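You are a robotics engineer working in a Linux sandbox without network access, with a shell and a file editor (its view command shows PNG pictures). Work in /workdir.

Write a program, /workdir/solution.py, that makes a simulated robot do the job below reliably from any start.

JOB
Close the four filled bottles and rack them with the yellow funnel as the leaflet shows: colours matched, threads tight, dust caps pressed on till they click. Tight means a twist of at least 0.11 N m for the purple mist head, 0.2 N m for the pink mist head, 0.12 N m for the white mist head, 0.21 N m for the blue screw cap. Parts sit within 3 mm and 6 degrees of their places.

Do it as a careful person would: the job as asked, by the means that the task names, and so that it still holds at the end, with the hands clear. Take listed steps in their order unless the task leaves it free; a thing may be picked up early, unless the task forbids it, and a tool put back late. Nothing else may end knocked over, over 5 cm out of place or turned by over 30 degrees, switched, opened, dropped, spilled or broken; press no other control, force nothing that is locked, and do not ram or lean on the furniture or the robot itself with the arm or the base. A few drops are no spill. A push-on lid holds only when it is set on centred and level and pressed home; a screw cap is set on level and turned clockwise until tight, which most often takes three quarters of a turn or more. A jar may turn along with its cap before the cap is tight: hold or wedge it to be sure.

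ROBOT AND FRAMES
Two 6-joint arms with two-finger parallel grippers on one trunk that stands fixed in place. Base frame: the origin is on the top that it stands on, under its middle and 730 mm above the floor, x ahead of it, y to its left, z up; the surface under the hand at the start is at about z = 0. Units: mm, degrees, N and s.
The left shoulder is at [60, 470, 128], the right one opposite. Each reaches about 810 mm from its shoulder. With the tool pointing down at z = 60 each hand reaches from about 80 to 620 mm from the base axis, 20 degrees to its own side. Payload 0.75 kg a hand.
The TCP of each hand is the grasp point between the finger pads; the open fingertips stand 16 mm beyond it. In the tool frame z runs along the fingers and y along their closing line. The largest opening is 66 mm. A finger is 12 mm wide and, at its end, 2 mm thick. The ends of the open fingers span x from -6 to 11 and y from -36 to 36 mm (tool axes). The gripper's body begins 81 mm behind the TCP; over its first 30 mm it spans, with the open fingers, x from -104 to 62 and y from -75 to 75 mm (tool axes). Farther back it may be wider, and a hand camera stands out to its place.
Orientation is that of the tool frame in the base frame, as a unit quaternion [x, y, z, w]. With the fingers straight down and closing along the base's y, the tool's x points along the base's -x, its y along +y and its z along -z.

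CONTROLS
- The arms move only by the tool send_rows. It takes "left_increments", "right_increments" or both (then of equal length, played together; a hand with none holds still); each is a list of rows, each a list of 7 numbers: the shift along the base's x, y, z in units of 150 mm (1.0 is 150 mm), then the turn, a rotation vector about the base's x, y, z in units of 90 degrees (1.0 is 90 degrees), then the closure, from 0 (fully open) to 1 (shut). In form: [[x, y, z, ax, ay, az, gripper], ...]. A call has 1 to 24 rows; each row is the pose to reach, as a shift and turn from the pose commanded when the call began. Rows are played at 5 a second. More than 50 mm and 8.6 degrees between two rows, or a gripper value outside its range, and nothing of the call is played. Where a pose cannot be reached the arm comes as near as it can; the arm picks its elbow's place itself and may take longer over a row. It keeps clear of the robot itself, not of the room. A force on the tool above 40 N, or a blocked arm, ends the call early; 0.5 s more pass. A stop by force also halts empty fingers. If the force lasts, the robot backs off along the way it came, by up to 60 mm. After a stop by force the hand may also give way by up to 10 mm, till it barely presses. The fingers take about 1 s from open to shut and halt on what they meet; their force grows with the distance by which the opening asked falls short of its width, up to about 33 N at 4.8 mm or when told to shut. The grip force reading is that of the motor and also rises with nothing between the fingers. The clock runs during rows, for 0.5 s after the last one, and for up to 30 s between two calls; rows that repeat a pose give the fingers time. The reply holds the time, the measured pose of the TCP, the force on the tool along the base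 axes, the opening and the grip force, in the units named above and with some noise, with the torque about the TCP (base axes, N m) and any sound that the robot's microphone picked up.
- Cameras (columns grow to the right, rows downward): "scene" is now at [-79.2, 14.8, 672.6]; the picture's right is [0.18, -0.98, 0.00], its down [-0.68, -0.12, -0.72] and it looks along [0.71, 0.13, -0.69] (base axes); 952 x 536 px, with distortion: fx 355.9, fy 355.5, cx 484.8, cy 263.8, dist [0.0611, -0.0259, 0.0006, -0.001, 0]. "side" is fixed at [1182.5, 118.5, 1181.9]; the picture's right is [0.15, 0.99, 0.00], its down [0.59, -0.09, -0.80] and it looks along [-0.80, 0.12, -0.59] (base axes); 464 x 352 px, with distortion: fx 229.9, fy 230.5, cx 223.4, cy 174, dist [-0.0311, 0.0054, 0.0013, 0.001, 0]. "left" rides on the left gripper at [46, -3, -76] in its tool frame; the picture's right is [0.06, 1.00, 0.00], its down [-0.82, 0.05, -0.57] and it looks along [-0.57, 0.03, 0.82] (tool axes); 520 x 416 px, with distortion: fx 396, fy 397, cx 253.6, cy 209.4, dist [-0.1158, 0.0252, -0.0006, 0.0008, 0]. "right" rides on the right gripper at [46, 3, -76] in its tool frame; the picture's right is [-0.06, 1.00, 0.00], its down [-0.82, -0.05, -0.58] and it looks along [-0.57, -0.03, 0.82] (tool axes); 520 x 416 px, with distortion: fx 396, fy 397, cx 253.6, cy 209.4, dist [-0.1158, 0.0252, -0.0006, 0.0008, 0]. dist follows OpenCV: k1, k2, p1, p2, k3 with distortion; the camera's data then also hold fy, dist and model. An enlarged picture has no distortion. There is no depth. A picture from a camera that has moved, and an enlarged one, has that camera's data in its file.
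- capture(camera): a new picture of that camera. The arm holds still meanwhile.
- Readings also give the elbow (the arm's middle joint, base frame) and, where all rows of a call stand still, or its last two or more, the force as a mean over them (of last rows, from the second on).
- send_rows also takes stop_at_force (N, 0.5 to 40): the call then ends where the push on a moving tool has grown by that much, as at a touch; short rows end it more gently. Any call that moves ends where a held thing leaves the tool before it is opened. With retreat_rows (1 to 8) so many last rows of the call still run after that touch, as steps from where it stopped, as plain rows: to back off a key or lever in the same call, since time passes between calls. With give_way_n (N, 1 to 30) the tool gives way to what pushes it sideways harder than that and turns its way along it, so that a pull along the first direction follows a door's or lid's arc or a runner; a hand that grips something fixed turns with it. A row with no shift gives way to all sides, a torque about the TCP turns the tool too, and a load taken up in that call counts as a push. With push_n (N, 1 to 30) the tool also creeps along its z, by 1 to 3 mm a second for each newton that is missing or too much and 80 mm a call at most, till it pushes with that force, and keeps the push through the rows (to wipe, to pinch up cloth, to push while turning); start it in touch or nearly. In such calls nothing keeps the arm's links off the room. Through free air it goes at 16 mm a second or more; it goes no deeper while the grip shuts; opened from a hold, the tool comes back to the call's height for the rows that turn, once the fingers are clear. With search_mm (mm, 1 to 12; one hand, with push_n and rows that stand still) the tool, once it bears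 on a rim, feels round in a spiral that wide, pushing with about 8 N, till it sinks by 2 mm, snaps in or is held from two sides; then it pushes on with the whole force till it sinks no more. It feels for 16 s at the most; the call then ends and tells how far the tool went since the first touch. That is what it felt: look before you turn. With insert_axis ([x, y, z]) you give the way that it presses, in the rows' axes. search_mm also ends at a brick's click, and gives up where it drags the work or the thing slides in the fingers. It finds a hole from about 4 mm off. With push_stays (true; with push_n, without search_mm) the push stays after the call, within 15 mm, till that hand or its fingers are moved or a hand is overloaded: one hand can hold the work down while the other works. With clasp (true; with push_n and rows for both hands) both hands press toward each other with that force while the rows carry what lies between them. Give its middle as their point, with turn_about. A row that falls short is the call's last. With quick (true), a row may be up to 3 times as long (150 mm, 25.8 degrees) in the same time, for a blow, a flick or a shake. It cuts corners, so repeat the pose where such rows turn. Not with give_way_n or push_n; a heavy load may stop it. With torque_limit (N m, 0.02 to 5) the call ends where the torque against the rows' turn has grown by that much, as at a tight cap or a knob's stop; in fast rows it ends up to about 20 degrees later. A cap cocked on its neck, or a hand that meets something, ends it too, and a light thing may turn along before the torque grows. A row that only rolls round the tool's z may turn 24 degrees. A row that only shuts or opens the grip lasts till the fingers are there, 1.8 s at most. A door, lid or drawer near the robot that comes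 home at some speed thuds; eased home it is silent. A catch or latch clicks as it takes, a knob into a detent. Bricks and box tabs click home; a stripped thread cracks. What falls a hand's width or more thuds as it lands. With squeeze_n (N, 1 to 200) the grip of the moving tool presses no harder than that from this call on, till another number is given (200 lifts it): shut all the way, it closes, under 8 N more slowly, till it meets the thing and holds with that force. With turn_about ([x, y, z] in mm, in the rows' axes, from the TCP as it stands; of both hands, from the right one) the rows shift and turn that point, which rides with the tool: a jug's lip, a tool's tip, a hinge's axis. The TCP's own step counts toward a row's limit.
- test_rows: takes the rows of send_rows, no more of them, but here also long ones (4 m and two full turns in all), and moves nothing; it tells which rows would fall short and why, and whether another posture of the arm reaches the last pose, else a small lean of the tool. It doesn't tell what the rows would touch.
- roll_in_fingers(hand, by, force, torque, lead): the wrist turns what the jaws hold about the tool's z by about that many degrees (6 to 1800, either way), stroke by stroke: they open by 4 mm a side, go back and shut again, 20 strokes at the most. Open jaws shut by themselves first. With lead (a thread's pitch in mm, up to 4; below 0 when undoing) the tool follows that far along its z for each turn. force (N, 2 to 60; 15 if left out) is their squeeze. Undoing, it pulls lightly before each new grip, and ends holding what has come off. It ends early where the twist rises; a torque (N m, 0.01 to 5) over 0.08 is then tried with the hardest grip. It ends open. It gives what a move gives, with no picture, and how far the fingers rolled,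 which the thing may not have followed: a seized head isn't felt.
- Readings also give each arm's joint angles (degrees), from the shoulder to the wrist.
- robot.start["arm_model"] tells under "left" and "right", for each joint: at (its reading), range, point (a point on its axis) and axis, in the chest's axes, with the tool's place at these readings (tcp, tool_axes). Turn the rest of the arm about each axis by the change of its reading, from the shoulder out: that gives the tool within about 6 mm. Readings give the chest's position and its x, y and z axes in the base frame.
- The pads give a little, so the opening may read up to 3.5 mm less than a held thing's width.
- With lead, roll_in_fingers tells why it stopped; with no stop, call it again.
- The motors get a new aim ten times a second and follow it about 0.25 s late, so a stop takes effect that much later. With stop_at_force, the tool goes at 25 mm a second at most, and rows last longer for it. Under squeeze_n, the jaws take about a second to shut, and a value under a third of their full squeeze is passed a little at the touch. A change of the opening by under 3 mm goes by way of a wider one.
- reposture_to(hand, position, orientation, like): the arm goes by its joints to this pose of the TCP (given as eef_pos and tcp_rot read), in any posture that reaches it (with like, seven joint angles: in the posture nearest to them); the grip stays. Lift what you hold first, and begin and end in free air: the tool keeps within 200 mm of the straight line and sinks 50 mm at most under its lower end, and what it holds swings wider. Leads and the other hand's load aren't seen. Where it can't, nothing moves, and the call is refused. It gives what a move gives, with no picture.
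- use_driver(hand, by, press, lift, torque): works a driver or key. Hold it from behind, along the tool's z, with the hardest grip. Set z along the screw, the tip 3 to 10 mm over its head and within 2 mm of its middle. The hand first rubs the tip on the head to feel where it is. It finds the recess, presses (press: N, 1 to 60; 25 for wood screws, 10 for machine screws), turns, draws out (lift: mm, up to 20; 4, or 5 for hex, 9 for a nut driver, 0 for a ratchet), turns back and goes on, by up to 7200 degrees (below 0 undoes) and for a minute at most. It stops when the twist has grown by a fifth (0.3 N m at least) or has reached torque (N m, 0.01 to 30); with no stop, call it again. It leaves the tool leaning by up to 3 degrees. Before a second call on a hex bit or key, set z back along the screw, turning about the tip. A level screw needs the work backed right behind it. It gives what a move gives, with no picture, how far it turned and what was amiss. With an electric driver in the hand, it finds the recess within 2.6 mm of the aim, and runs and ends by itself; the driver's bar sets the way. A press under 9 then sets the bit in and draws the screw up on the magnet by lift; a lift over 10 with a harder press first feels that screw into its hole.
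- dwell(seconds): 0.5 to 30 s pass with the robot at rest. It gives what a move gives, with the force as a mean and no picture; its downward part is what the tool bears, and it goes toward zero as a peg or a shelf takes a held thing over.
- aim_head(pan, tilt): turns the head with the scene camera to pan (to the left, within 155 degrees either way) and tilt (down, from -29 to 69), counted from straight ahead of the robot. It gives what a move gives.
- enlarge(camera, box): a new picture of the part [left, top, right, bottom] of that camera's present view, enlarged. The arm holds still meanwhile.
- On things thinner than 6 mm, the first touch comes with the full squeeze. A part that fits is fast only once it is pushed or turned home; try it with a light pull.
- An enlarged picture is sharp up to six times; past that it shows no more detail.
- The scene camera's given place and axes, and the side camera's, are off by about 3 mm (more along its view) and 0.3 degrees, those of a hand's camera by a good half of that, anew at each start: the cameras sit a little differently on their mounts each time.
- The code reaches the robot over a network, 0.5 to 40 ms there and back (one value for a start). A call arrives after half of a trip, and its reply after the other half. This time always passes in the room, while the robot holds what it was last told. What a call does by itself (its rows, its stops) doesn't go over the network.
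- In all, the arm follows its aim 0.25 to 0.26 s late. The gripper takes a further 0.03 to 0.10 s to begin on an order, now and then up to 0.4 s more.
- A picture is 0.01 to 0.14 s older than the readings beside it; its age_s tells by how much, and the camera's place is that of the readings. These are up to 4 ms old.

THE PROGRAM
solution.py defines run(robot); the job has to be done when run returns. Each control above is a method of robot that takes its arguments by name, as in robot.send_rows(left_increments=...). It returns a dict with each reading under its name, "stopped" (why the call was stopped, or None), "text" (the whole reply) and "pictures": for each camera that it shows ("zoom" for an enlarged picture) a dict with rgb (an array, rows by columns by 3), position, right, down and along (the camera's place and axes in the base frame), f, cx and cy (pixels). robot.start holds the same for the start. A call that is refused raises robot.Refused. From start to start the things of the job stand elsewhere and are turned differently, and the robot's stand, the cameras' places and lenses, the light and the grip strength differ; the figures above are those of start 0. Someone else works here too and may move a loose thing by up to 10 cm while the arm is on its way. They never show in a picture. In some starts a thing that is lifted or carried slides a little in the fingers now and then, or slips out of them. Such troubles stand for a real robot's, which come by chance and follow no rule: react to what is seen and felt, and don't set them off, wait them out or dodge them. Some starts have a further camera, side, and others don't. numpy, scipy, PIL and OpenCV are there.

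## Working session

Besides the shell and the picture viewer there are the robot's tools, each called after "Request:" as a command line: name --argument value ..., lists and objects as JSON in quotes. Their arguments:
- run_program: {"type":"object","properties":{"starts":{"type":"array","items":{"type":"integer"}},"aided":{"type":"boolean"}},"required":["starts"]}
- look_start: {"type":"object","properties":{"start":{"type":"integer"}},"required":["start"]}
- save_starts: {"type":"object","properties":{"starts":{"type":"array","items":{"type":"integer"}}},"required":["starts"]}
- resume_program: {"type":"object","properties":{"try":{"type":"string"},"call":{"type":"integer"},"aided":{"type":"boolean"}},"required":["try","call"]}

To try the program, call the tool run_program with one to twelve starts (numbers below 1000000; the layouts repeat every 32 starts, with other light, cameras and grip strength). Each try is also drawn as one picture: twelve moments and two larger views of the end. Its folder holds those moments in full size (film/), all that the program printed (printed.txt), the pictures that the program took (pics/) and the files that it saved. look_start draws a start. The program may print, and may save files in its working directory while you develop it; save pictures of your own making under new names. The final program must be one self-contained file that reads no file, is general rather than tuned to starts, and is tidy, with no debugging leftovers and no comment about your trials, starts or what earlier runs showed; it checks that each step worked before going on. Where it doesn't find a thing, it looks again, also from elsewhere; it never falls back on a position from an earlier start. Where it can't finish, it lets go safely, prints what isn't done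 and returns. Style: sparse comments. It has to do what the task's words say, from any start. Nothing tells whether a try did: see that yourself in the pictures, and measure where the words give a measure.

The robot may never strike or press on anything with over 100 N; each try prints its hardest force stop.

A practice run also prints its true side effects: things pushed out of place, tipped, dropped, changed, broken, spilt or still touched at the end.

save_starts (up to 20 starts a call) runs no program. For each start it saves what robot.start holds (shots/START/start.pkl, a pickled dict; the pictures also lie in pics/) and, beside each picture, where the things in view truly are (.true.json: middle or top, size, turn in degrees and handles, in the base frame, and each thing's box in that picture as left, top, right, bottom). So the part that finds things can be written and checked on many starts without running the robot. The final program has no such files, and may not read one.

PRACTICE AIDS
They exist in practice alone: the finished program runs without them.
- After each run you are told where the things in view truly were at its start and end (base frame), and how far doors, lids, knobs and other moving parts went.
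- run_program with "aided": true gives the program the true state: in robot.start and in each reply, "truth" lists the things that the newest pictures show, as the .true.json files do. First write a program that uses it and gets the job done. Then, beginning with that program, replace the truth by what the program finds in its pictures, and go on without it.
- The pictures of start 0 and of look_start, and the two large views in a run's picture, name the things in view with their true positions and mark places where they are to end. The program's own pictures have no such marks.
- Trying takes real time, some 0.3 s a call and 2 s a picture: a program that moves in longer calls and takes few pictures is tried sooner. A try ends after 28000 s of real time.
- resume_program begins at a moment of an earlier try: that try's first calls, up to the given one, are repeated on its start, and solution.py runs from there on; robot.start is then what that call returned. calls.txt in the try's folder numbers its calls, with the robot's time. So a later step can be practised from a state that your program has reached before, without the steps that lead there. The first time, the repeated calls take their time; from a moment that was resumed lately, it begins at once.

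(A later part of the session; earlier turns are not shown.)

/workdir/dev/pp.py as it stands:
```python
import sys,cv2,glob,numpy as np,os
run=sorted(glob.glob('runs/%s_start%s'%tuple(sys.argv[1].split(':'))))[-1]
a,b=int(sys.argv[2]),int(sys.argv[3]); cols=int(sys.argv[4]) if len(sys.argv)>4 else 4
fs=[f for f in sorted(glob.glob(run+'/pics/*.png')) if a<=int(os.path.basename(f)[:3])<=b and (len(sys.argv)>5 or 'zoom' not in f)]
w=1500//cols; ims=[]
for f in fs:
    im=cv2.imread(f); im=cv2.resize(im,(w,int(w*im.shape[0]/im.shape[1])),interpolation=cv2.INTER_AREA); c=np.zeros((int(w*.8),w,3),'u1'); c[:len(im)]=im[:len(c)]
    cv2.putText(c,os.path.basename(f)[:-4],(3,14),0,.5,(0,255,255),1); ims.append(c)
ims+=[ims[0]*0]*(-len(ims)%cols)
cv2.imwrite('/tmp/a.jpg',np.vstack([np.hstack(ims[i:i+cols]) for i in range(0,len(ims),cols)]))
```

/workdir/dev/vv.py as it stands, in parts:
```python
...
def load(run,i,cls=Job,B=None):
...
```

View /tmp/a.jpg

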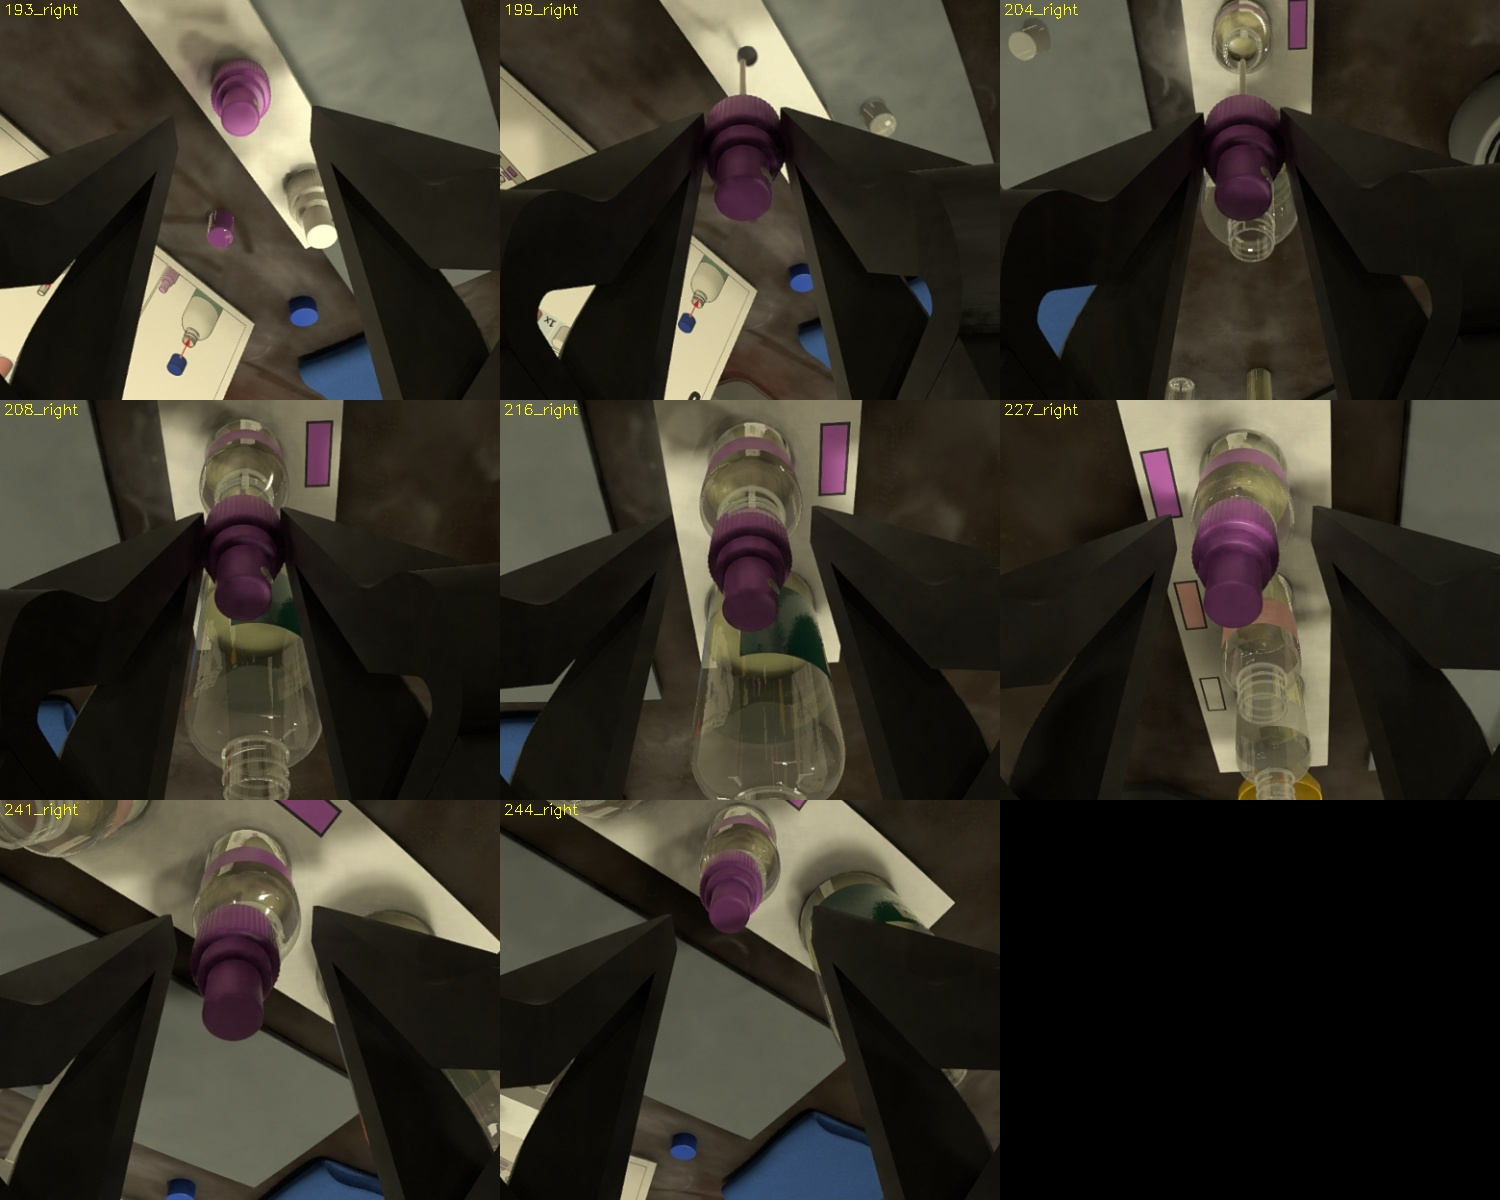

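```bash
cd /workdir && ./py dev/pp.py 033:297 415 459 3; awk '$2>560 && $2<660 {printf "%s:%s:%s ", $1,$2,substr($4,1,4)}' runs/033_start297/calls.txt
```

```text
360:560.9:send 361:562.0:send 362:563.1:send 363:564.3:send 364:565.2:send 365:566.3:send 366:567.4:send 367:568.5:send 368:571.0:send 369:572.7:send 370:573.7:send 371:573.7:capt 372:576.0:send 373:576.1:enla 374:576.3:capt 375:582.2:send 376:584.1:send 377:584.1:enla 378:584.5:capt 379:586.6:send 380:587.9:send 381:589.0:send 382:591.0:send 383:592.1:send 384:593.2:send 385:594.4:send 386:595.5:send 387:596.6:send 388:598.4:send 389:600.8:send 390:600.8:capt 391:602.8:send 392:605.3:send 393:605.4:enla 394:605.7:capt 395:607.7:send 396:608.8:send 397:610.0:send 398:611.7:send 399:612.9:send 400:614.0:send 401:615.1:send 402:616.2:send 403:616.2:capt 404:618.8:send 405:618.8:enla 406:619.1:capt 407:621.8:send 408:625.8:send 409:629.2:send 410:629.2:capt 411:633.1:send 412:633.1:enla 413:633.2:enla 414:637.9:send 415:637.9:enla 416:638.3:capt 417:640.1:send 418:641.8:send 419:643.0:send 420:644.3:send 421:646.2:send 422:646.2:capt 423:648.8:send 424:650.1:send 425:650.1:enla 426:650.3:capt 427:652.1:send 428:653.2:send 429:654.3:send 430:656.1:send 431:657.4:send 432:658.5:send 433:659.6:send 
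```

View /tmp/a.jpg

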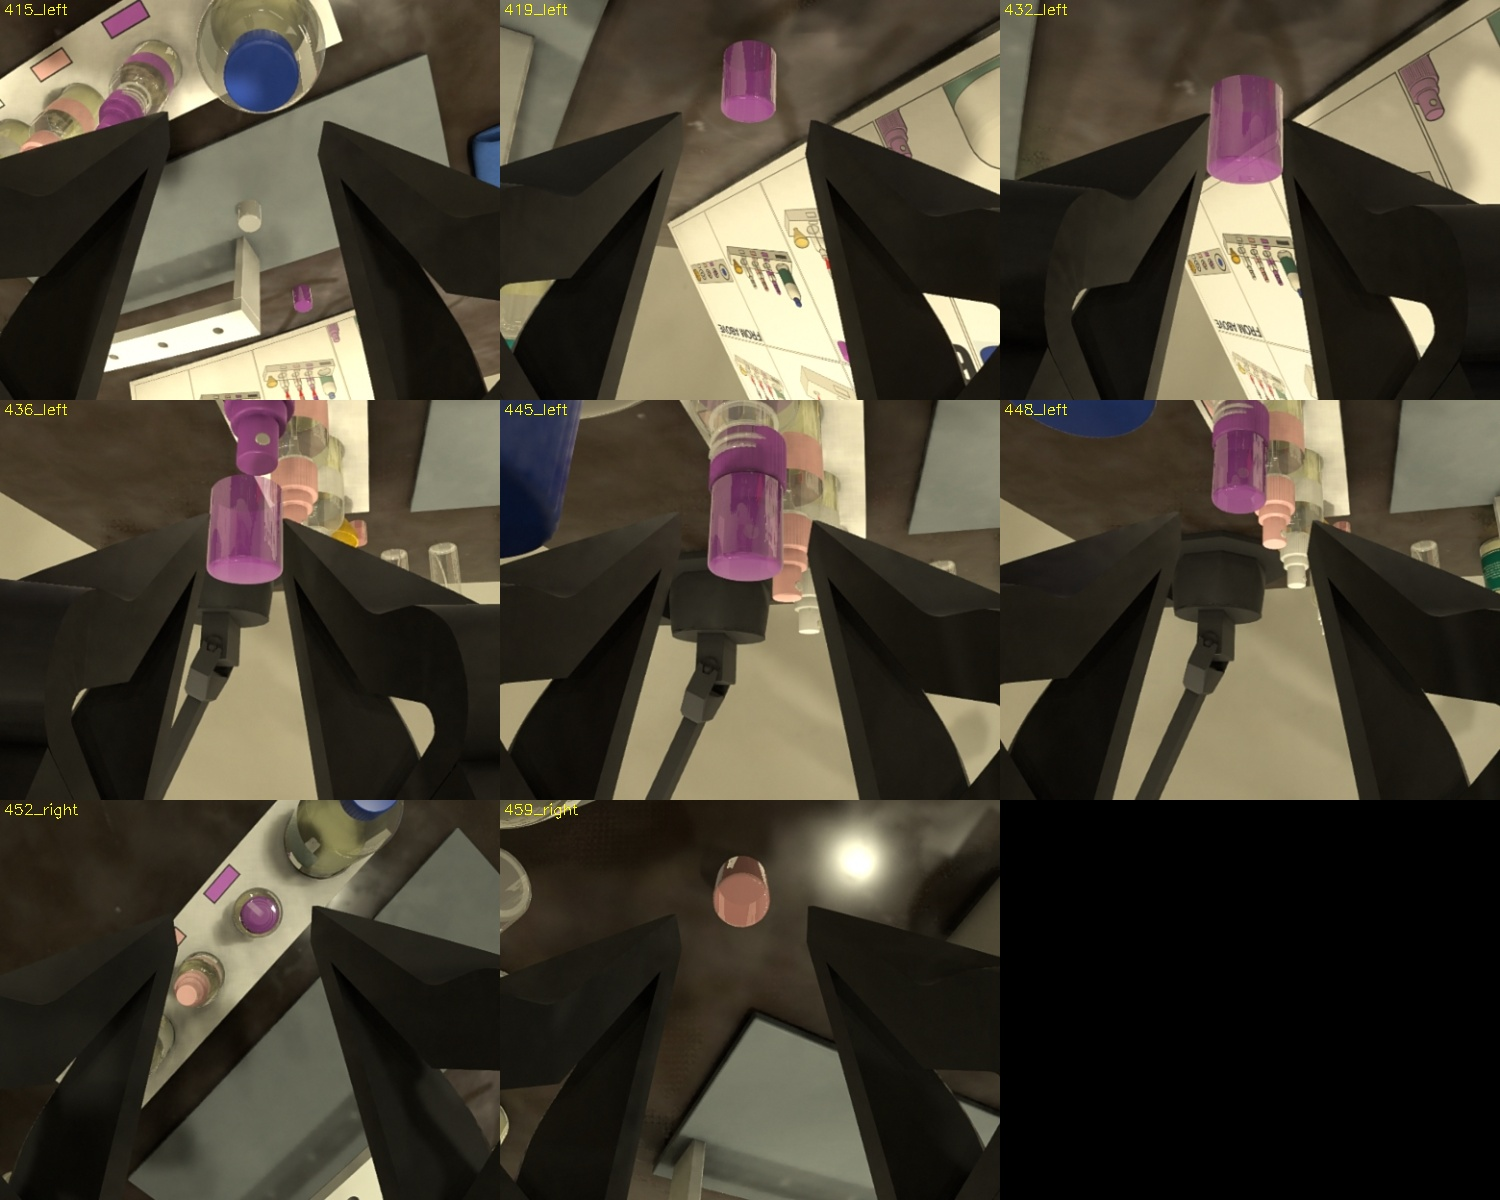

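```bash
cd /workdir && cat > /tmp/m.py <<'E'
import cv2,sys,numpy as np
d='runs/033_start297/pics/'
L=[('216_right',150,0),('227_right',150,0),('241_right',150,0),('445_left',150,0),('272_right',150,0),('283_right',150,0),('294_right',150,0),('415_left',30,0)]
ims=[]
for n,x,y in L:
    im=cv2.imread(d+n+'.png')[y:y+260,x:x+200]; im=cv2.resize(im,None,fx=1.9,fy=1.9,interpolation=cv2.INTER_CUBIC)
    cv2.putText(im,n,(3,14),0,.5,(0,255,255),1); ims.append(im)
cv2.imwrite('/tmp/a.jpg',np.vstack([np.hstack(ims[:4]),np.hstack(ims[4:])]))
E
./py /tmp/m.py; sed -n 181,270p runs/033_start297/calls.txt | awk '{printf "%s:%s:%s ", $1,$2,substr($4,1,4)}'; cat dev/rec.py dev/tr.py dev/xa.py | head -150
```

```text
181:293.4:send 182:294.8:send 183:296.7:send 184:298.4:send 185:299.8:send 186:300.7:send 187:300.7:capt 188:303.4:send 189:304.6:send 190:305.7:send 191:306.8:send 192:308.6:send 193:309.8:send 194:314.1:send 195:315.4:send 196:316.5:send 197:316.6:capt 198:320.9:send 199:322.0:send 200:323.1:send 201:324.3:send 202:325.8:send 203:326.9:send 204:329.6:send 205:330.8:send 206:333.7:send 207:335.0:send 208:336.1:send 209:337.0:send 210:337.0:capt 211:339.3:send 212:339.3:enla 213:339.6:capt 214:344.6:send 215:346.5:send 216:346.5:enla 217:346.8:capt 218:348.8:send 219:350.7:send 220:351.8:send 221:353.5:send 222:356.7:send 223:356.7:capt 224:358.4:send 225:360.1:send 226:360.1:enla 227:360.6:capt 228:362.8:send 229:365.1:send 230:365.2:capt 231:367.7:send 232:368.9:send 233:370.0:send 234:371.1:send 235:373.1:send 236:374.4:send 237:375.8:send 238:376.7:send 239:376.7:capt 240:381.0:send 241:382.1:send 242:383.2:send 243:384.4:send 244:385.5:send 245:386.6:send 246:390.1:send 247:391.2:send 248:392.2:send 249:392.2:capt 250:396.2:send 251:397.3:send 252:398.6:send 253:399.7:send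 254:400.8:send 255:402.7:send 256:403.8:send 257:406.6:send 258:407.9:send 259:408.9:send 260:408.9:capt 261:411.4:send 262:411.4:enla 263:411.9:capt 264:416.2:send 265:418.8:send 266:418.8:enla 267:419.2:capt 268:421.3:send 269:423.2:send 270:424.4:send import pickle, time
def strip(r): return {k:(v if k!='pictures' else {c:{a:b for a,b in p.items() if a!='rgb'} for c,p in v.items()}) for k,v in r.items()}
class Rec:
    """dev only: logs every call so that a run can be replayed offline"""
    def __init__(s,robot): s.robot=robot; s.start=robot.start; s.log=[]; s.Refused=robot.Refused; s.truth={}; s.note(robot.start)
    def fill(s):
        s.start=dict(s.start); s.start['pictures']=dict(s.start.get('pictures') or {})
        if 'left_eef_pos' not in s.start or 'left' not in s.start['pictures']: s.start={**s.start,**s.dwell(seconds=0.5),'pictures':s.start['pictures']}
        for c in 'left','right':
            if c not in s.start['pictures']: s.start['pictures'][c]=s.capture(camera=c)['pictures'][c]
        return s
    def note(s,r):
        for t in r.get('truth',[]): s.truth[t['name']]=t
    def __getattr__(s,name):
        def f(**kw):
            r=getattr(s.robot,name)(**kw); s.log.append((name,kw,strip(r))); s.note(r); return r
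        return f
    def save(s,extra=None): pickle.dump((strip(s.start),s.log,extra),open('log.pkl','wb'))
np.set_printoptions(suppress=True,linewidth=200,precision=2)

# ======== dev tracer
import os, traceback
class Abort(Exception): pass
def r1(v,n=1): return '['+' '.join(('%.*f'%(n,x)).replace('-0.0','0.0') for x in np.ravel(v))+']'
class Tr(Job):
    LIMIT=3600; SKIP=()
    def __init__(s,robot):
        s.f=open('out.txt','w'); s.T0=time.time(); s.nv=0; s.off=np.zeros(3); s.tag=''; s.depth=0; os.makedirs('v',exist_ok=True)
        super().__init__(robot)
    def say(s,*a): print('%d|%.0f'%(len(s.robot.log),s.reply['t']),*a,file=s.f,flush=True)
    def call(s,control,**kw):
        if time.time()-s.T0>s.LIMIT: raise Abort('wall limit')
        r=super().call(control,**kw)
        known=('t:','left','right','chest','head pan')
        extra=' / '.join(l for l in r['text'].split('\n') if l.strip() and not l.startswith(known))
        if control=='send_rows' and (r['stopped'] or 'sound' in extra.lower() or 'hear' in extra.lower()): 'torque grew' in extra or s.say('  !!',extra[:110])
        return r
    def err(s,P):
        t=s.robot.truth.get(P.name)
        if t is None or P.p is None: return '(no truth)'
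        return 'e%s t%.0f/%.0f'%(r1(P.at(P.shape.height/2)-vec(*t['centre'])-s.off,0),angle_between(P.axis,UP),t.get('tilt',0))
    def dump(s,v,cam):
        s.nv+=1; v.id=s.nv
        d=dict(png=cv2.imencode('.png',v.rgb)[1],p=v.p,R=v.R,f=v.f,c=v.c,dist=v.dist,blocked=np.packbits(v.blocked>0),camera=cam,tag=s.tag,call=len(s.robot.log),casts=dict(s.casts),
          fit=getattr(v,'fit',None),off=s.off,truth=dict(s.robot.truth),poses=[f.pose for f in (s.rack,s.board,s.leaflet)],done=[P.name for P in s.done],
          parts={n:(P.p,P.axis,P.merit) for n,P in s.parts.items()},
          arms=[dict(q=a.q,gap=a.gap,errors=a.errors,mount_p=a.mount_p,mount_R=a.mount_R,grip=a.grip,hold=a.hold and tuple(a.hold),held=a.held and a.held.name) for a in s.arms])
        pickle.dump(d,open('v/%03d.pkl'%s.nv,'wb'))
    def look(s,arm):
        v=super().look(arm); s.dump(v,arm.name)
        if not v.fit[3] and v.fit[1]>20: s.say('  v%d weak landmark fit %d/%d %.2f'%(v.id,*v.fit[:3]))
        return v
    def zoom(s,arm,view,c,w):
        v=super().zoom(arm,view,c,w); s.dump(v,arm.name if arm else 'scene'); return v
    def find_fixtures(s):
        super().find_fixtures(); t=s.robot.truth
        yb=round((s.rack.p[1]+90)/50)*50-90; s.off=s.rack.p-(210,yb,0); s.say('fixtures',r1(s.rack.pose,2),r1(s.board.pose,2),r1(s.leaflet.pose,2))
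    def survey(s):
        s.tag='survey'; super().survey()
        s.say('survey w%.0f'%(time.time()-s.T0),' | '.join('%s%s %s'%(P.name[:3],P.name.split()[-1][0].upper(),'MISSING' if P.p is None else '%.2f %s'%(P.merit,s.err(P) if P in s.wanted else '')) for P in s.parts.values()))
    def find(s,P,views=()):
        s.tag='find '+P.name; s.say(' find',P.name,'merit %.2f'%P.merit,'v%d'%s.nv); super().find(P,views); s.say(' found',P.name,'%.2f'%P.merit,s.err(P),'v%d'%s.nv)
    def glance(s):
        b={P:P.p for P in s.placed()}; r=s.rack.pose; tag=s.tag; s.tag='glance'; super().glance(); s.tag=tag
        if norm(s.rack.pose-r)>0: s.say('  glance v%d rack moved'%s.nv,r1((s.rack.pose-r)*(1,1,57.3)))
        for P,p in b.items():
            if P not in s.done and P.p is not None and not s.seated(P) and not any(P is a.held for a in s.arms) and (P.p is None or norm(P.p-p)>1): s.say('  glance v%d'%s.nv,P.name,'moved',None if P.p is None else r1(P.p-p),s.err(P))
    def pick(s,P,pl):
        s.tag='pick '+P.name; s.say('PICK',P.name,r1(P.p,0),r1(P.axis),pl.arm.name,'tilt %.0f low %.1f skew %d cost %.0f'%(np.degrees(pl.tilt),pl.hold.low,pl.hold.skew,pl.cost),'w%.0f'%(time.time()-s.T0)); super().pick(P,pl)
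    def relocate(s,P,v):
        fit=super().relocate(P,v); s.say('  fit v%d %.2f*%.2f moved %s'%(s.nv,fit.paint,fit.edges,r1(fit.part.middle()-P.middle())),s.err(fit.part)); return fit
    def fingers(s,arm,gap,**kw):
        super().fingers(arm,gap,**kw)
        if gap==0: s.say('  shut gap %.1f F%s'%(arm.gap,r1(arm.force,0)))
    def check_grip(s,arm,v):
        P=arm.held; g=arm.grip; slid=super().check_grip(arm,v); fit,fits=s.dbg
        s.say('  grip v%d %.2f*%.2f%s gap %.1f dmid %s daxis %.1f'%(v.id,fit.paint,fit.edges,'' if fit is fits[0] else ' ALT(%.2f)'%quality(fits[0]),arm.gap,r1(arm.grip[0]-g[0]+(arm.grip[1]-g[1])*P.shape.middle),angle_between(g[1],arm.grip[1])),s.err(P)); return slid
    def aim(s,arm,seat_of,R):
        s.tag='aim '+arm.held.name; h=seat_of().host; b=h and h.p; out=super().aim(arm,seat_of,R)
        if h: s.say('  host moved',r1(h.p-b),s.err(h))
        return out
    def lower(s,arm,p,R,hs):
        m=arm.pose()[0]-p; left=super().lower(arm,p,R,hs); s.say('  lower from',r1(m),'to',r1(arm.pose()[0]-p),'F',r1(arm.force,0)); return left
    def bear(s,arm,push,q=None,rows=2):
        r=super().bear(arm,push,q,rows)
        if s.tag.startswith('press'): s.say('  bear',r1(push,0),'z %.1f F'%arm.pose()[0][2],r1(arm.force,0))
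        return r
    def press_home(s,arm):
        s.tag='press'; s.say('  press z %.1f'%arm.pose()[0][2]); r=super().press_home(arm); s.tag=''; return r
    def tru(s,*parts):
        T=s.robot.truth
        return ' '.join('%s t%d y%d'%(r1(vec(*T[P.name]['centre'])+s.off-s.home(P)-UP*P.shape.height/2,0),T[P.name]['tilt'],T[P.name]['yaw']) for P in parts if P.name in T)
    def hook_on(s,arm,seat,p,R,att):
        way=(-1)**att; P=arm.held; H=seat.host; o=[]; stem=seat.rise-NECK; mouth=p+R@(arm.grip[0]+arm.grip[1]*stem)+UP*NECK; side=np.cross(UP,unit((mouth-arm.shoulder)*(1,1,0)))*way; orig=s.follow
        def st(*a,**k):
            r=orig(*a,**k); c=P.at(stem)-mouth
            o.append('(%.1f %.1f %.1f F%.0f b%d)'%(c@side,c@np.cross(UP,side),c[2],arm.force[2],s.robot.truth.get(H.name,{}).get('tilt',-1))); return r
        s.follow=st
        try: r=super().hook_on(arm,seat,p,R,att)
        finally: del s.follow
        s.say('  HOOK',P.name[:3],att,'OK' if r else 'NO',len(o),' '.join(o[-4 if r else -3:]),s.tru(P)); return r
    def stroke(s,arm,P,lean):
        r=super().stroke(arm,P,lean); s.say('  stroke %.0f %s'%(P.turned,'TIGHT' if r else ''),s.tru(s.seat(P).host,P)); return r
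    def install(s,P):
        super().install(P); s.say('DONE',P.name,s.tru(P))
    def inspect(s):
        s.tag='inspect'; super().inspect(); s.say('INSPECTED',len(s.done))
    def roll(s,arm,to,*a,**kw):
        r=super().roll(arm,to,*a,**kw)
        if kw: p,R=arm.pose(); s.say('   roll %.0f z %.1f lean %.1f Tz %.2f F%s'%(np.degrees(arm.q[5]),p[2],angle_between(R[:,2],-UP),arm.torque[2],r1(arm.force,0)),'STOP' if r else '')
        return r
    def screw(s,arm,P):
        s.tag='screw '+P.name; s.say(' SCREW',P.name,'w%.0f'%(time.time()-s.T0))
        return super().screw(arm,P)
    def confirm(s,P,v):
        return super().confirm(P,v)
    def withdraw(s,arm,P):
        s.tag='confirm '+P.name; return super().withdraw(arm,P)
    def tell_ends(s,P):
        s.tag='ends '+P.name; a=P.axis; super().tell_ends(P); s.say(' ends',P.name,'v%d'%s.nv,'FLIP' if a@P.axis<0 else 'keep',r1(P.axis),r1(s.dbg,2),s.err(P))
    def set_aside(s,P,pl,seat):
        s.say('ASIDE',P.name,'to',r1(seat.p,0),r1(seat.axis)); return super().set_aside(P,pl,seat)
    def recover(s,P,t):
        s.say('RECOVER',str(t)[:150]); s.tag='recover'; super().recover(P,t)
def trace(robot,cls=Tr):
    robot=Rec(robot).fill(); B=cls(robot)
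    try: B.work(); B.leave(); B.say('FINISHED w%.0f'%(time.time()-B.T0))
    except BaseException as e:
        B.say('EXC',repr(e),*['%s:%d'%(f.name,f.lineno) for f in traceback.extract_tb(e.__traceback__)][-7:])
    B.f.close(); robot.save()
class X(Tr):
    LIMIT=4500
def run(robot): trace(robot,X)
```

View /tmp/a.jpg

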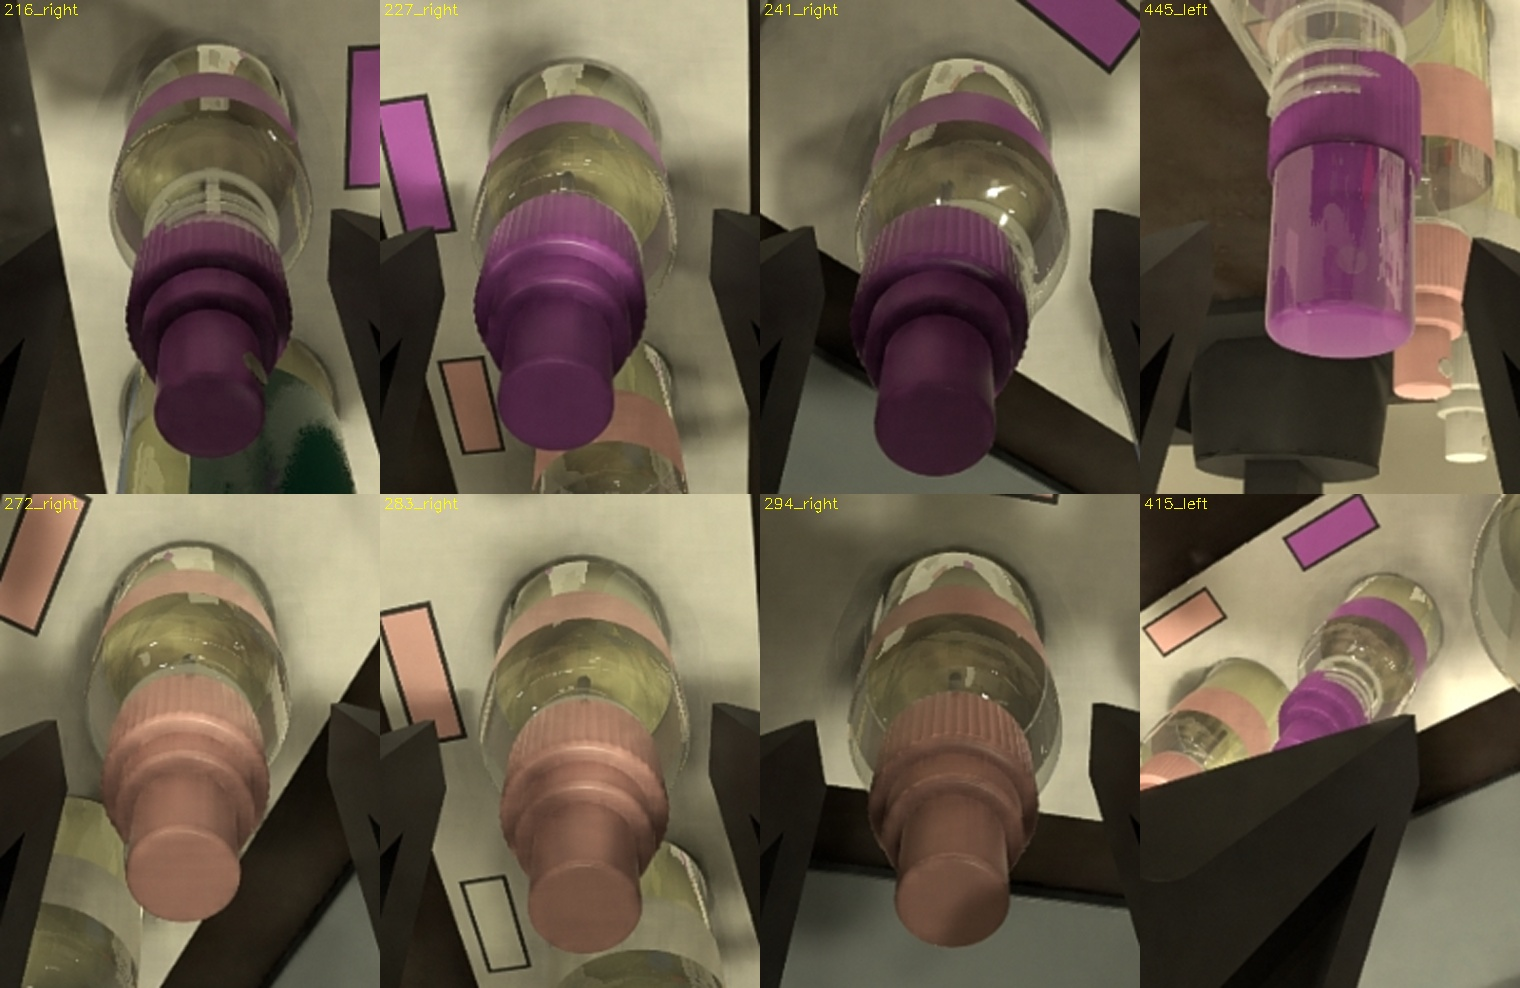

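```bash
cd /workdir && cat > /tmp/m.py <<'E'
import json,numpy as np
d='runs/033_start297/pics/'
for n in '204 208 216 227 241 259 262 272 283 294 314 318 325 337 351'.split():
    j=json.load(open(d+n+'_right.json'))
    print(n,np.round(j['position'],1),np.round(j['along'],3), [k for k in j][:20] if n=='204' else '')
E
./py /tmp/m.py; cat src/45_find.py; grep -n "SINK\b.*=\|NECK.*=" src/*.py
```

```text
204 [ 204.9 -133.2  283.2] [ 0.072  0.588 -0.806] ['position', 'right', 'down', 'along', 'f', 'cx', 'cy', 'fy', 'dist', 'model', 'age_s']
208 [ 206.2 -132.9  211.4] [ 0.068  0.586 -0.808] 
216 [ 208.3 -133.   191.6] [ 0.079  0.594 -0.8  ] 
227 [220.1 -40.4 190.8] [-0.09  -0.545 -0.834] 
241 [ 172.3 -112.3  184.2] [ 0.495  0.327 -0.805] 
259 [ 190.2 -107.7  284.5] [ 0.248 -0.503 -0.828] 
262 [ 193.6 -107.4  213.4] [ 0.242 -0.497 -0.833] 
272 [ 194.6 -107.8  192.1] [ 0.242 -0.499 -0.832] 
283 [ 221.7 -102.8  187.9] [-0.122 -0.537 -0.835] 
294 [ 165.9 -153.1  184.2] [ 0.579  0.075 -0.812] 
314 [ 203.5 -169.7  288.3] [ 0.152 -0.542 -0.826] 
318 [ 199.2 -171.3  213.1] [ 0.148 -0.537 -0.831] 
325 [ 202.1 -171.   193.7] [ 0.143 -0.535 -0.833] 
337 [ 225.7 -172.3  190.2] [-0.171 -0.533 -0.829] 
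351 [ 167.7 -224.9  185.6] [ 0.571  0.138 -0.809] 
# ---------------------------------------------------------------- finding the parts

Fit = collections.namedtuple("Fit", "part paint edges seen")
GRID = vec(*itertools.product(range(100, 620, 4), range(-620, 460, 4), [0]))
# Where a part's foot goes, how far above that it is free, the part that it sits on, and its axis there.
Seat = collections.namedtuple("Seat", "p rise host axis", defaults=(0, None, UP))
HANGING = {HEAD: 22, FUNNEL: 68}
SINK = {HEAD: 4.5, SCREW_CAP: 4.5, DUST_CAP: 6}
NECK = 7.5
SURE, LIKELY = 0.45, 0.2


def edge_places(view, part, u, du, paint, reach):
    """Where (mm outward) the picture has an edge near each point of a contour, and how clear it is."""
    pixels = np.median(norm(du))
    reach = max(reach, 1.5 / pixels)
    count = min(int(reach * pixels / 0.6), 20) + 3
    steps = np.arange(-count, count + 1) * reach / (count - 3)
    U = u[:, None] + du[:, None] * steps[:, None]
    aside = du[:, None, ::-1] * (1, -1) * max(0.7, 1.5 / pixels)
    rgb = sample(view.soft, np.array([U - aside, U, U + aside])).mean(0)
    level = np.nan_to_num(rgb, nan=255).mean((1, 2))[:, None] + 20
    slope = norm(rgb[:, 3:-1] - rgb[:, 1:-3]) / level
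    alike = sample(view.paint(part.colour), U, 0)[np.arange(len(u)), :, paint]
    favour = 0.3 + np.maximum(alike[:, :-4] - alike[:, 4:], 0)
    offset, height = peak(slope, steps[2:-2], reach * 0.8, 0.4, favour)
    return offset, ramp(height, 0.03, 0.1) * view.sees(u + du * offset[:, None])


def quality(fit):
    return fit.edges * (1 + fit.paint)


def looseness(shift, turn_by, R=np.eye(3)):
    """Information about a pose that is known to these millimetres and degrees along the axes R."""
    R = np.kron(np.eye(2), R)
    return R @ np.diag(np.r_[shift, rad(turn_by)] ** -2.0) @ R.T


def backed(X, eye, part, things):
    """Which points lie in line with a known thing of the part's colour."""
    far = X + (X - eye) * np.clip((X[..., 2:] - 9) / (eye[2] - X[..., 2:]), 0, 1)
    over = np.zeros(X.shape[:-1], bool)
    for thing in things:
        loose = isinstance(thing, Part)
        plain = loose and thing.shape in PLAIN_SHAPES
        if loose and thing.colour == part.colour or part.colour == "white" and not plain:
            over |= thing.hides(far, eye, 0.5)
    return over


def roundness(cap, view, end):
    """How much better the outline of a lying cap fits a rounded than a sharp rim at one end."""
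    radius, height, size = cap.shape.radius, cap.shape.height * (end > 0), view.scale(cap.p)
    slopes = np.gradient(cv2.GaussianBlur(view.soft, (0, 0), 0.7), axis=(0, 1))
    edges = np.sqrt(norm(np.concatenate(slopes, -1))).astype("f4")
    around = about(2, np.linspace(0, 2 * np.pi, 120))[:, :, 0] @ frame(cap.axis).T
    side = unit(np.cross(cap.axis, view.p - cap.p)) * (radius - 0.5)
    total = 0
    for rounding, sign in (1.5, 1), (0, -1):
        rings = [(rounding * (1 - np.cos(a)), rounding * (1 - np.sin(a))) for a in rad(range(0, 91, 15))] + [(0, 9)]
        u = view.pixel(np.concatenate([around * (radius - r) + cap.at(height - end * z) for r, z in rings]))
        hull = cv2.convexHull((u * 16).astype("i4"))
        drawn = cv2.polylines(np.zeros(edges.shape, "u1"), [hull], True, 255, 1, cv2.LINE_AA, 4)
        drawn = cv2.GaussianBlur(drawn.astype("f4"), (0, 0), 0.8)
        for corner in view.pixel(cap.at(height - end * 0.5) + np.array([side, -side])).clip(0, view.size - 1):
            patches = [cv2.getRectSubPix(image, (int(size * width),) * 2, tuple(corner))
                       for image, width in ((edges, 4.8), (drawn, 3))]
            total += sign * cv2.matchTemplate(*patches, cv2.TM_CCOEFF_NORMED).max()
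    return total


def hollowness(cap, view, end):
    """How plainly an inner rim shows at one end of a cap."""
    around = about(2, np.linspace(0, 2 * np.pi, 40))[:, :, 0] @ frame(cap.axis).T * cap.shape.radius
    rings = cap.at(cap.shape.height * (end > 0)) + around * np.linspace(0.55, 0.92, 7)[:, None, None]
    tones = sample(view.tones, view.pixel(rings), 0)
    return np.median(norm(tones[2:] - tones[:-2]).max(0))


class Finder(Looker):
    def seat(self, part):
        """Where the leaflet has the part; None if what it goes on is not ready."""
        if part.shape in SINK:
            name, height, rise = {DUST_CAP: (part.colour + " mist head", 92, 13),
                                  SCREW_CAP: ("refill bottle", -NECK, NECK),
                                  HEAD: (part.colour + "-banded bottle", -72 - NECK, 72 + NECK)}[part.shape]
            host = self.parts[name]
            return Seat(host.at(height % host.shape.height), rise, host) if host in self.done else None
        floor = 10 if part.shape is FUNNEL else 8
        return Seat(self.rack.point(4, RACK_HOLES[part.colour][0], floor), 32 - floor)

    def home(self, part):
        """Where the part's foot is when it has been made fast."""
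        return self.seat(part).p - UP * SINK.get(part.shape, 0)

    def align(self):
        """The parts that are done are where the rack has them."""
        for part in self.wanted:
            if part in self.done:
                part.p, part.axis = self.home(part), UP

    def stand_holes(self, part):
        height = HANGING.get(part.shape)
        return [Seat(self.board.point(40, y, height), 94 - height) for y in STAND_HOLES if height]

    def berths(self, part):
        """The seats in which a part is sunk in something else."""
        seat = self.seat(part) if part.name in dict(WANTED) else None
        sinks = {0, SINK.get(part.shape, 0)} if seat else ()
        return self.stand_holes(part) + [seat._replace(p=seat.p - UP * sink, rise=seat.rise + sink) for sink in sinks]

    def berth(self, part):
        near = [seat for seat in self.berths(part) if norm(seat.p - part.p) < 8 and part.axis[2] > 0.97]
        return min(near, key=lambda seat: norm(seat.p - part.p), default=None)

    def neighbours(self, part):
        return self.fixtures + [self.leaflet] + [other for other in self.placed() if other.name != part.name]

    def sights(self, part, views, spread=0.0):
        """The views that show some of a part, each with the known things in line with it."""
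        centre, size = part.at(part.shape.height / 2), part.shape.height / 2 + part.shape.radius + spread
        probes = np.vstack([part.middle() + BALL[::3] * part.shape.radius, part.at(part.shape.height)])
        return [(view, [thing for thing in self.neighbours(part) if thing.hides(2 * centre - view.p, view.p, size)])
                for view in views if view.sees(view.pixel(probes)).any()]

    def outline_in(self, sight, part, p, axis, which=slice(None)):
        view, things = sight
        X, across, weight, paint = part.shape.contour(p, axis, view.p, which)
        u = view.pixel(X)
        weight = weight * view.sees(u)
        live = weight > 0
        for thing in things:
            weight[live] *= ~thing.hides(X[live], view.p, 1.0 if isinstance(thing, Part) else -1.0)
        return X, across, u, view.pixel(X + across) - u, weight, paint

    def paint_score(self, part, p, axis, sights, reach, most=200):
        """How well the part's colours end at its contour, for many poses at once; and how much of it is seen."""
        which = np.flatnonzero(part.shape.marks[:, 7])
        which = which[::-(-len(which) // most)]
        paints = np.unique(part.shape.marks[which, 7])
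        got = seen = np.zeros(p.shape[:-1] + paints.shape)
        for view, things in sights:
            X, _, u, du, weight, paint = self.outline_in((view, things), part, p, axis, which)
            both = np.array([u - du * (reach + 1.7 * (paint == LIQUID)[..., None]), u + du * reach])
            alike = sample(view.paint(part.colour), both, 0)
            inside, outside = np.take_along_axis(alike, paint[None, ..., None], -1)[..., 0]
            if part.colour == "white":
                outside = outside * ramp(np.abs(np.subtract(*sample(view.tones, both, 0)[..., 0])), 0.4, 0.1)
            contrast = np.where(backed(X, view.p, part, things) & (paint == OWN), inside * 0.3, inside - outside * 0.8)
            weight = weight[..., None] * (paint[..., None] == paints) / len(which) * 2
            got, seen = got + (weight * contrast[..., None]).sum(-2), seen + weight.sum(-2)
        score = np.maximum(got / (seen + 0.2 / len(paints)), 0.02).prod(-1) ** (1 / len(paints))
        return score * (1 if part.shape.opaque else 1.3), seen.sum(-1)

    def refine(self, part, sights, prior, pivot, reaches=(3, 2, 1.2, 0.8)):
        """Fits a part's contour to the edges in the pictures; the prior is about its point at height 'pivot'."""
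        centre, axis, moved = part.at(pivot), part.axis, np.zeros(6)
        share = 0.0
        for reach in reaches:
            rows = []
            for sight in sights:
                X, across, u, du, weight, paint = self.outline_in(sight, part, centre - axis * pivot, axis)
                k = weight > 0.25
                if k.sum() > 5:
                    offset, clear = edge_places(sight[0], part, u[k], du[k], paint[k], reach)
                    noise = np.hypot(0.35, 0.7 / norm(du[k]))
                    rows.append(np.c_[offset, noise, weight[k], clear, across[k], np.cross(X[k] - centre, across[k])])
            if not rows:
                break
            rows = np.concatenate(rows)
            offset, noise, weight, clear = rows[:, :4].T
            step, _, miss = robust_step(rows[:, 4:], offset, np.maximum(reach / 2, noise), prior, -moved,
                                        noise * 2 / np.sqrt(weight * clear + 1e-9))
            centre, axis, moved = centre + step[:3], turn(step[3:]) @ axis, moved + step
            share = np.sum(weight * clear * (np.abs(miss) < noise)) / weight.sum()
        part = part.moved(centre - axis * pivot, axis)
        paint, seen = self.paint_score(part, part.p, part.axis, sights, 1.8)
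        return Fit(part, float(paint), share, float(seen))

    def floor(self, shape, X):
        on_mat = (np.abs(self.board.own(X)[..., :2]) < (75, 220)).all(-1)
        on_rack = (np.abs(self.rack.own(X)[..., :2]) < (36, 161)).all(-1) & (shape in PLAIN_SHAPES)
        return 8.0 * on_mat + 32.0 * on_rack

    def resting(self, shape, middle, axis):
        """The feet of parts that rest with their middles over these points."""
        p = middle - axis * shape.middle
        skin = p[..., None, :] + shape.skin @ flip(frame(axis))
        return p - UP * (skin[..., 2] - self.floor(shape, skin)).min(-1)[..., None]

    def refit(self, part, sights, reaches=(3, 2, 1.2, 0.8)):
        """Refines the pose of a part that stands, lies or leans."""
        tilt = angle_between(part.axis, UP)
        prior = (looseness((6, 6, 0.5), (0.15, 0.15, 1)) if tilt < 3 or tilt > 177 else
                 looseness((6, 6, 1), (2, 2, 20)) if abs(tilt - 90) < 3 else looseness((6, 6, 2), (10, 10, 20)))
        return self.refine(part, sights, prior, part.shape.middle, reaches)

    def relocate(self, part, view):
        """The best fit for a part within some millimetres of where it is thought to be."""
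        sights = self.sights(part, [view], 10)
        shifts = [vec(x, y, 0) for x in range(-8, 9, 4) for y in range(-8, 9, 4) if x * x + y * y < 90]
        fits = [self.refit(part.moved(part.p + shift, part.axis), sights) for shift in shifts]
        return max(fits, key=lambda fit: quality(fit) - 0.01 * norm(fit.part.middle() - part.middle()))

    def pose_near(self, part, spot, views):
        """The best pose in which a part may rest near a spot."""
        shape, fits = part.shape, []
        sights = self.sights(part.moved(spot - UP * shape.middle, UP), views, 15)
        for tilt in shape.tilts:
            free = 0 < tilt < 180
            count = 150 if free else 50
            poses = np.c_[self.random.normal(spot[:2], 1 + shape.radius / 4, (count, 2)),
                          np.full(count, rad(tilt)), self.random.uniform(-np.pi, np.pi, count)]
            for reach, least in (4, 0.12), (3, 0.2), (2, 0.25), (1.5, 0.25):
                axis = (about(2, poses[:, 3]) @ about(1, poses[:, 2]))[..., 2]
                p = self.resting(shape, poses[:, :3] * (1, 1, 0), axis)
                score = self.paint_score(part, p, axis, sights, reach, 50)[0]
                best = np.argsort(-score)[:6]
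                if score[best[0]] < least:
                    break
                jitter = vec(0.6, 0.6, 0.02 * (free and tilt != 90), 0.06) * reach
                poses = np.r_[poses[best], self.random.normal(poses[best], jitter, (count // 12, 6, 4)).reshape(-1, 4)]
            else:
                fits.append(self.refit(part.moved(p[best[0]], axis[best[0]]), sights))
                if tilt == 0 and fits[0].paint > 0.6 and fits[0].edges > 0.75:
                    break
        return max(fits, key=self.merit, default=None)

    def merit(self, fit):
        part = fit.part
        skin = part.p + part.shape.skin @ frame(part.axis).T
        inside = 0 if self.berth(part) else min(thing.distance(skin).min() for thing in self.neighbours(part))
        upright = angle_between(part.axis, UP) < 3
        return fit.paint * fit.edges * ramp(inside, -5, -2.5) * (1 if upright else 0.9)

    def spots(self, part, views, cells, count, paint=OWN):
        """Places where blobs of the part's colour, or of its liquid, line up in the pictures."""
        shape = part.shape
        height = shape.middle if shape.opaque or paint == LIQUID else np.mean(shape.marks[shape.marks[:, 7] == OWN, 1])
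        X = cells + UP * (self.floor(shape, cells) + (height if shape.tilts[0] == 0 else 10))[:, None]
        got, seen = np.zeros(len(X)), np.zeros(len(X))
        for view in views:
            maps = view.paint(part.colour)
            if part.colour == "white":
                maps = maps * ramp(view.tones[..., :1], -0.7, 0.5)
            _, maps, liquid = cv2.split(cv2.resize(maps, None, fx=0.25, fy=0.25, interpolation=cv2.INTER_AREA))
            if paint == LIQUID:
                maps = np.maximum(liquid, maps * cv2.GaussianBlur(liquid, (0, 0), 3) * 2.5)
            u = view.pixel(X)
            k = np.flatnonzero(view.sees(u))
            k = k[~self.hidden(X[k], view.p)]
            k = k[~backed(X[k], view.p, part, self.neighbours(part) if paint == OWN else [])]
            if len(k):
                size = np.median(view.scale(X[k])) * shape.marks[:, 0].max() / 4
                blob = cv2.GaussianBlur(maps, (0, 0), size * 0.5) - cv2.GaussianBlur(maps, (0, 0), size * 1.6)
                got[k] += sample(blob, (u[k] - 1.5) / 4, 0)
                seen[k] += 1
        score = got / (seen + 0.7)
        score[score < 0.05] = -np.inf
        return X[best_apart(score, X, shape.marks[:, 0].max() + 8, count)]

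    def taken(self, part):
        return any(norm(other.middle() - part.middle()) < 8 for other in self.placed())

    def candidates(self, part, views, cells):
        for seat in self.berths(part):
            seated = part.moved(seat.p, UP)
            if norm(cells[:, :2] - seat.p[:2]).min() < 10 and not self.taken(seated):
                yield self.refit(seated, self.sights(seated, views))
        yield None
        for paint in [OWN] if part.shape.opaque else [LIQUID, OWN]:
            for spot in self.spots(part, views, cells, 6, paint):
                yield self.pose_near(part, spot, views)

    def search(self, parts, views, cells=GRID):
        """Gives the parts that show in the pictures their poses, the clearest first."""
        for enough in SURE, LIKELY:
            fits = []
            for part in (part for part in parts if part.p is None):
                best = 0
                for fit in self.candidates(part, views, cells):
                    if fit:
                        fits.append((self.merit(fit), part, fit.part))
                        best = max(best, fits[-1][0])
                    if best > SURE or best > LIKELY and part.shape is HEAD and not fit:
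                        break
            for merit, part, found in sorted(fits, key=lambda fit: -fit[0]):
                if part.p is None and merit > LIKELY * 0.7 and not self.taken(found):
                    fit = self.refit(found, self.sights(found, views), (1.2, 0.8))
                    if self.merit(fit) > (LIKELY if self.berth(found) else enough):
                        part.p, part.axis, part.merit = fit.part.p, fit.part.axis, self.merit(fit)

    def nearer_arm(self, X):
        return min(self.arms, key=lambda arm: norm(arm.shoulder - X) + 40 * (arm is self.left))

    def look_at(self, target, distance, way=UP, arm=None):
        arm = arm or self.nearer_arm(target)
        self.park(self.other(arm))
        self.vantage(arm, target, distance, way)
        return self.look(arm)

    def overviews(self):
        middle = (self.rack.p + self.board.p) / 2
        return [self.overview(middle + (50, y, 40), 800) for y in (-170, 260)]

    def looks_at(self, *arguments):
        """A list with the view, or an empty one where no hand gets there."""
        try:
            return [self.look_at(*arguments)]
        except Trouble:
            return []

    def round_of_looks(self, spread=0.0):
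        for arm, x, y, way in ((self.right, -70, -60, (-0.15, -0.25, 1)), (self.right, -70, -240, (0.25, 0, 1)),
                               (self.right, 90, -110, (0.1, -0.6, 1)), (self.right, 100, -150, (0.05, 0, 1)),
                               (self.right, 100, 70, (0, -0.2, 1)), (self.left, -60, 160, (0, 0.3, 1)),
                               (self.left, 20, 280, (0.2, 0.1, 1)), (self.left, 90, 160, (-0.1, 0.1, 1))):
            aside = self.random.normal(0, spread, 3) * (1, 1, 0)
            yield self.looks_at(self.board.point(x, y, 0), 360, way + aside, arm)

    def survey(self):
        for arm in self.arms:
            self.fold(arm)
        self.find_fixtures()
        views = sum(self.round_of_looks(), self.overviews())
        self.search(self.parts.values(), views)
        for part in self.wanted:
            if part.p is None or part.merit < 0.3 and not self.berth(part):
                self.find(part, views)

    def find(self, part, views=()):
        """Looks for a part, first where it was, then from the head, then from everywhere, and last from nearby."""
        views, last, part.ends_known = list(views), part.p, False

        def looks():
            if last is not None:
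                yield self.looks_at(last * (1, 1, 0), 330)
            for spread in 0.3 * bool(last is None), 0.45:
                for arm in self.arms:
                    self.park(arm)
                yield self.overviews()
                yield from self.round_of_looks(spread)

        for new in looks():
            views += new
            part.p = None
            self.search([part], views)
            if part.p is not None and part.merit < SURE:
                views += self.looks_at(part.middle(), 240, unit(self.nearer_arm(part.p).shoulder - part.p) * 0.3 + UP)
                part.p = None
                self.search([part], views)
            if part.p is not None:
                return
        raise Trouble("the %s was not found" % part.name)

    def follow_rack(self, view):
        rack, before = self.rack, self.rack.pose
        racked = [(part, rack.own(part.p)) for part in self.placed() if self.seated(part)]

        def fit():
            X = rack.edges[:, 0]
            shown = np.mean(view.sees(view.pixel(X)) & ~self.hidden(X, view.p))
            return fit_fixtures(view, [rack], (5, 3, 2, 2), 0.01, lambda X: self.hidden(X, view.p))[0], shown

        share, shown = fit()
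        if shown > 0.35 and share < 0.3 * shown:
            self.find_fixture(self.scene_view(), rack, np.arange(-112, 113, 8) + before[0])
            share, shown = fit()
        if share < max(0.2, 0.4 * shown) or norm((rack.pose - before) * (1, 1, 150)) < 0.5:
            rack.place(before)
        for part, own in racked:
            part.p = rack.point(*own)

    def seated(self, part):
        """Whether the part is on the seat that the leaflet gives it."""
        berth = self.berth(part)
        return bool(berth) and abs(self.rack.own(berth.p)[0]) < 20 and all(part is not arm.held for arm in self.arms)

    def glance(self):
        """Checks from the head whether the rack or a loose part has moved."""
        view = self.overview((self.rack.p + self.board.p) / 2 + (20, 0, 30), 800)
        self.follow_rack(view)
        for part in self.placed():
            if self.berth(part) or any(part is arm.held for arm in self.arms):
                continue
            fit = self.refit(part, self.sights(part, [view]), (2, 1))
            if fit.seen > 0.7 and fit.paint < 0.15:
                old = part.p, part.axis
                part.p = None
                self.search([part], [view], GRID[norm(GRID - old[0] * (1, 1, 0)) < 140])
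                if part.p is None:
                    part.p, part.axis = old
                else:
                    part.ends_known = False

    def confirm(self, part, view):
        """Checks in a view that a part is where it is thought to be, and corrects that."""
        fit = self.relocate(part, view)
        if quality(fit) < 0.55:
            raise Lost("the %s is not where it should be" % part.name)
        part.p, part.axis = fit.part.p, fit.part.axis

    def tell_ends(self, cap):
        """Looks at a cap from nearby, and turns its axis round if that points to the open end.
        A dust cap is see-through, so its ends only differ from the side."""
        by_outline = cap.shape is DUST_CAP
        ways = {end: unit(cap.axis * end + UP * 1.1) for end in (1, -1)}
        handy = UP + 0.2 * unit(self.nearer_arm(cap.p).shoulder - cap.p)
        end = max(ways, key=lambda end: cap.axis @ handy * end - self.hidden(cap.middle() + cap.axis * end * 8,
                                                                              cap.middle() + ways[end] * 240, [cap]))
        view = self.look_at(cap.middle(), 240, unit(UP - cap.axis * cap.axis[2]) if by_outline else ways[end])
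        self.confirm(cap, view)
        view = self.zoom(self.nearer_arm(cap.middle()), view, cap.middle(), 52)
        seen = self.refit(cap, self.sights(cap, [view]), (1.5, 1, 0.6, 0.4)).part
        self.dbg = (roundness(seen, view, 1), roundness(seen, view, -1), hollowness(seen, view, end), end)  # DEV
        if (roundness(seen, view, 1) < roundness(seen, view, -1) if by_outline else
                (hollowness(seen, view, end) > 0.3) == (end > 0)):
            cap.p, cap.axis = cap.at(cap.shape.height), -cap.axis
        cap.ends_known = True
src/45_find.py:8:SINK = {HEAD: 4.5, SCREW_CAP: 4.5, DUST_CAP: 6}
src/45_find.py:9:NECK = 7.5
```

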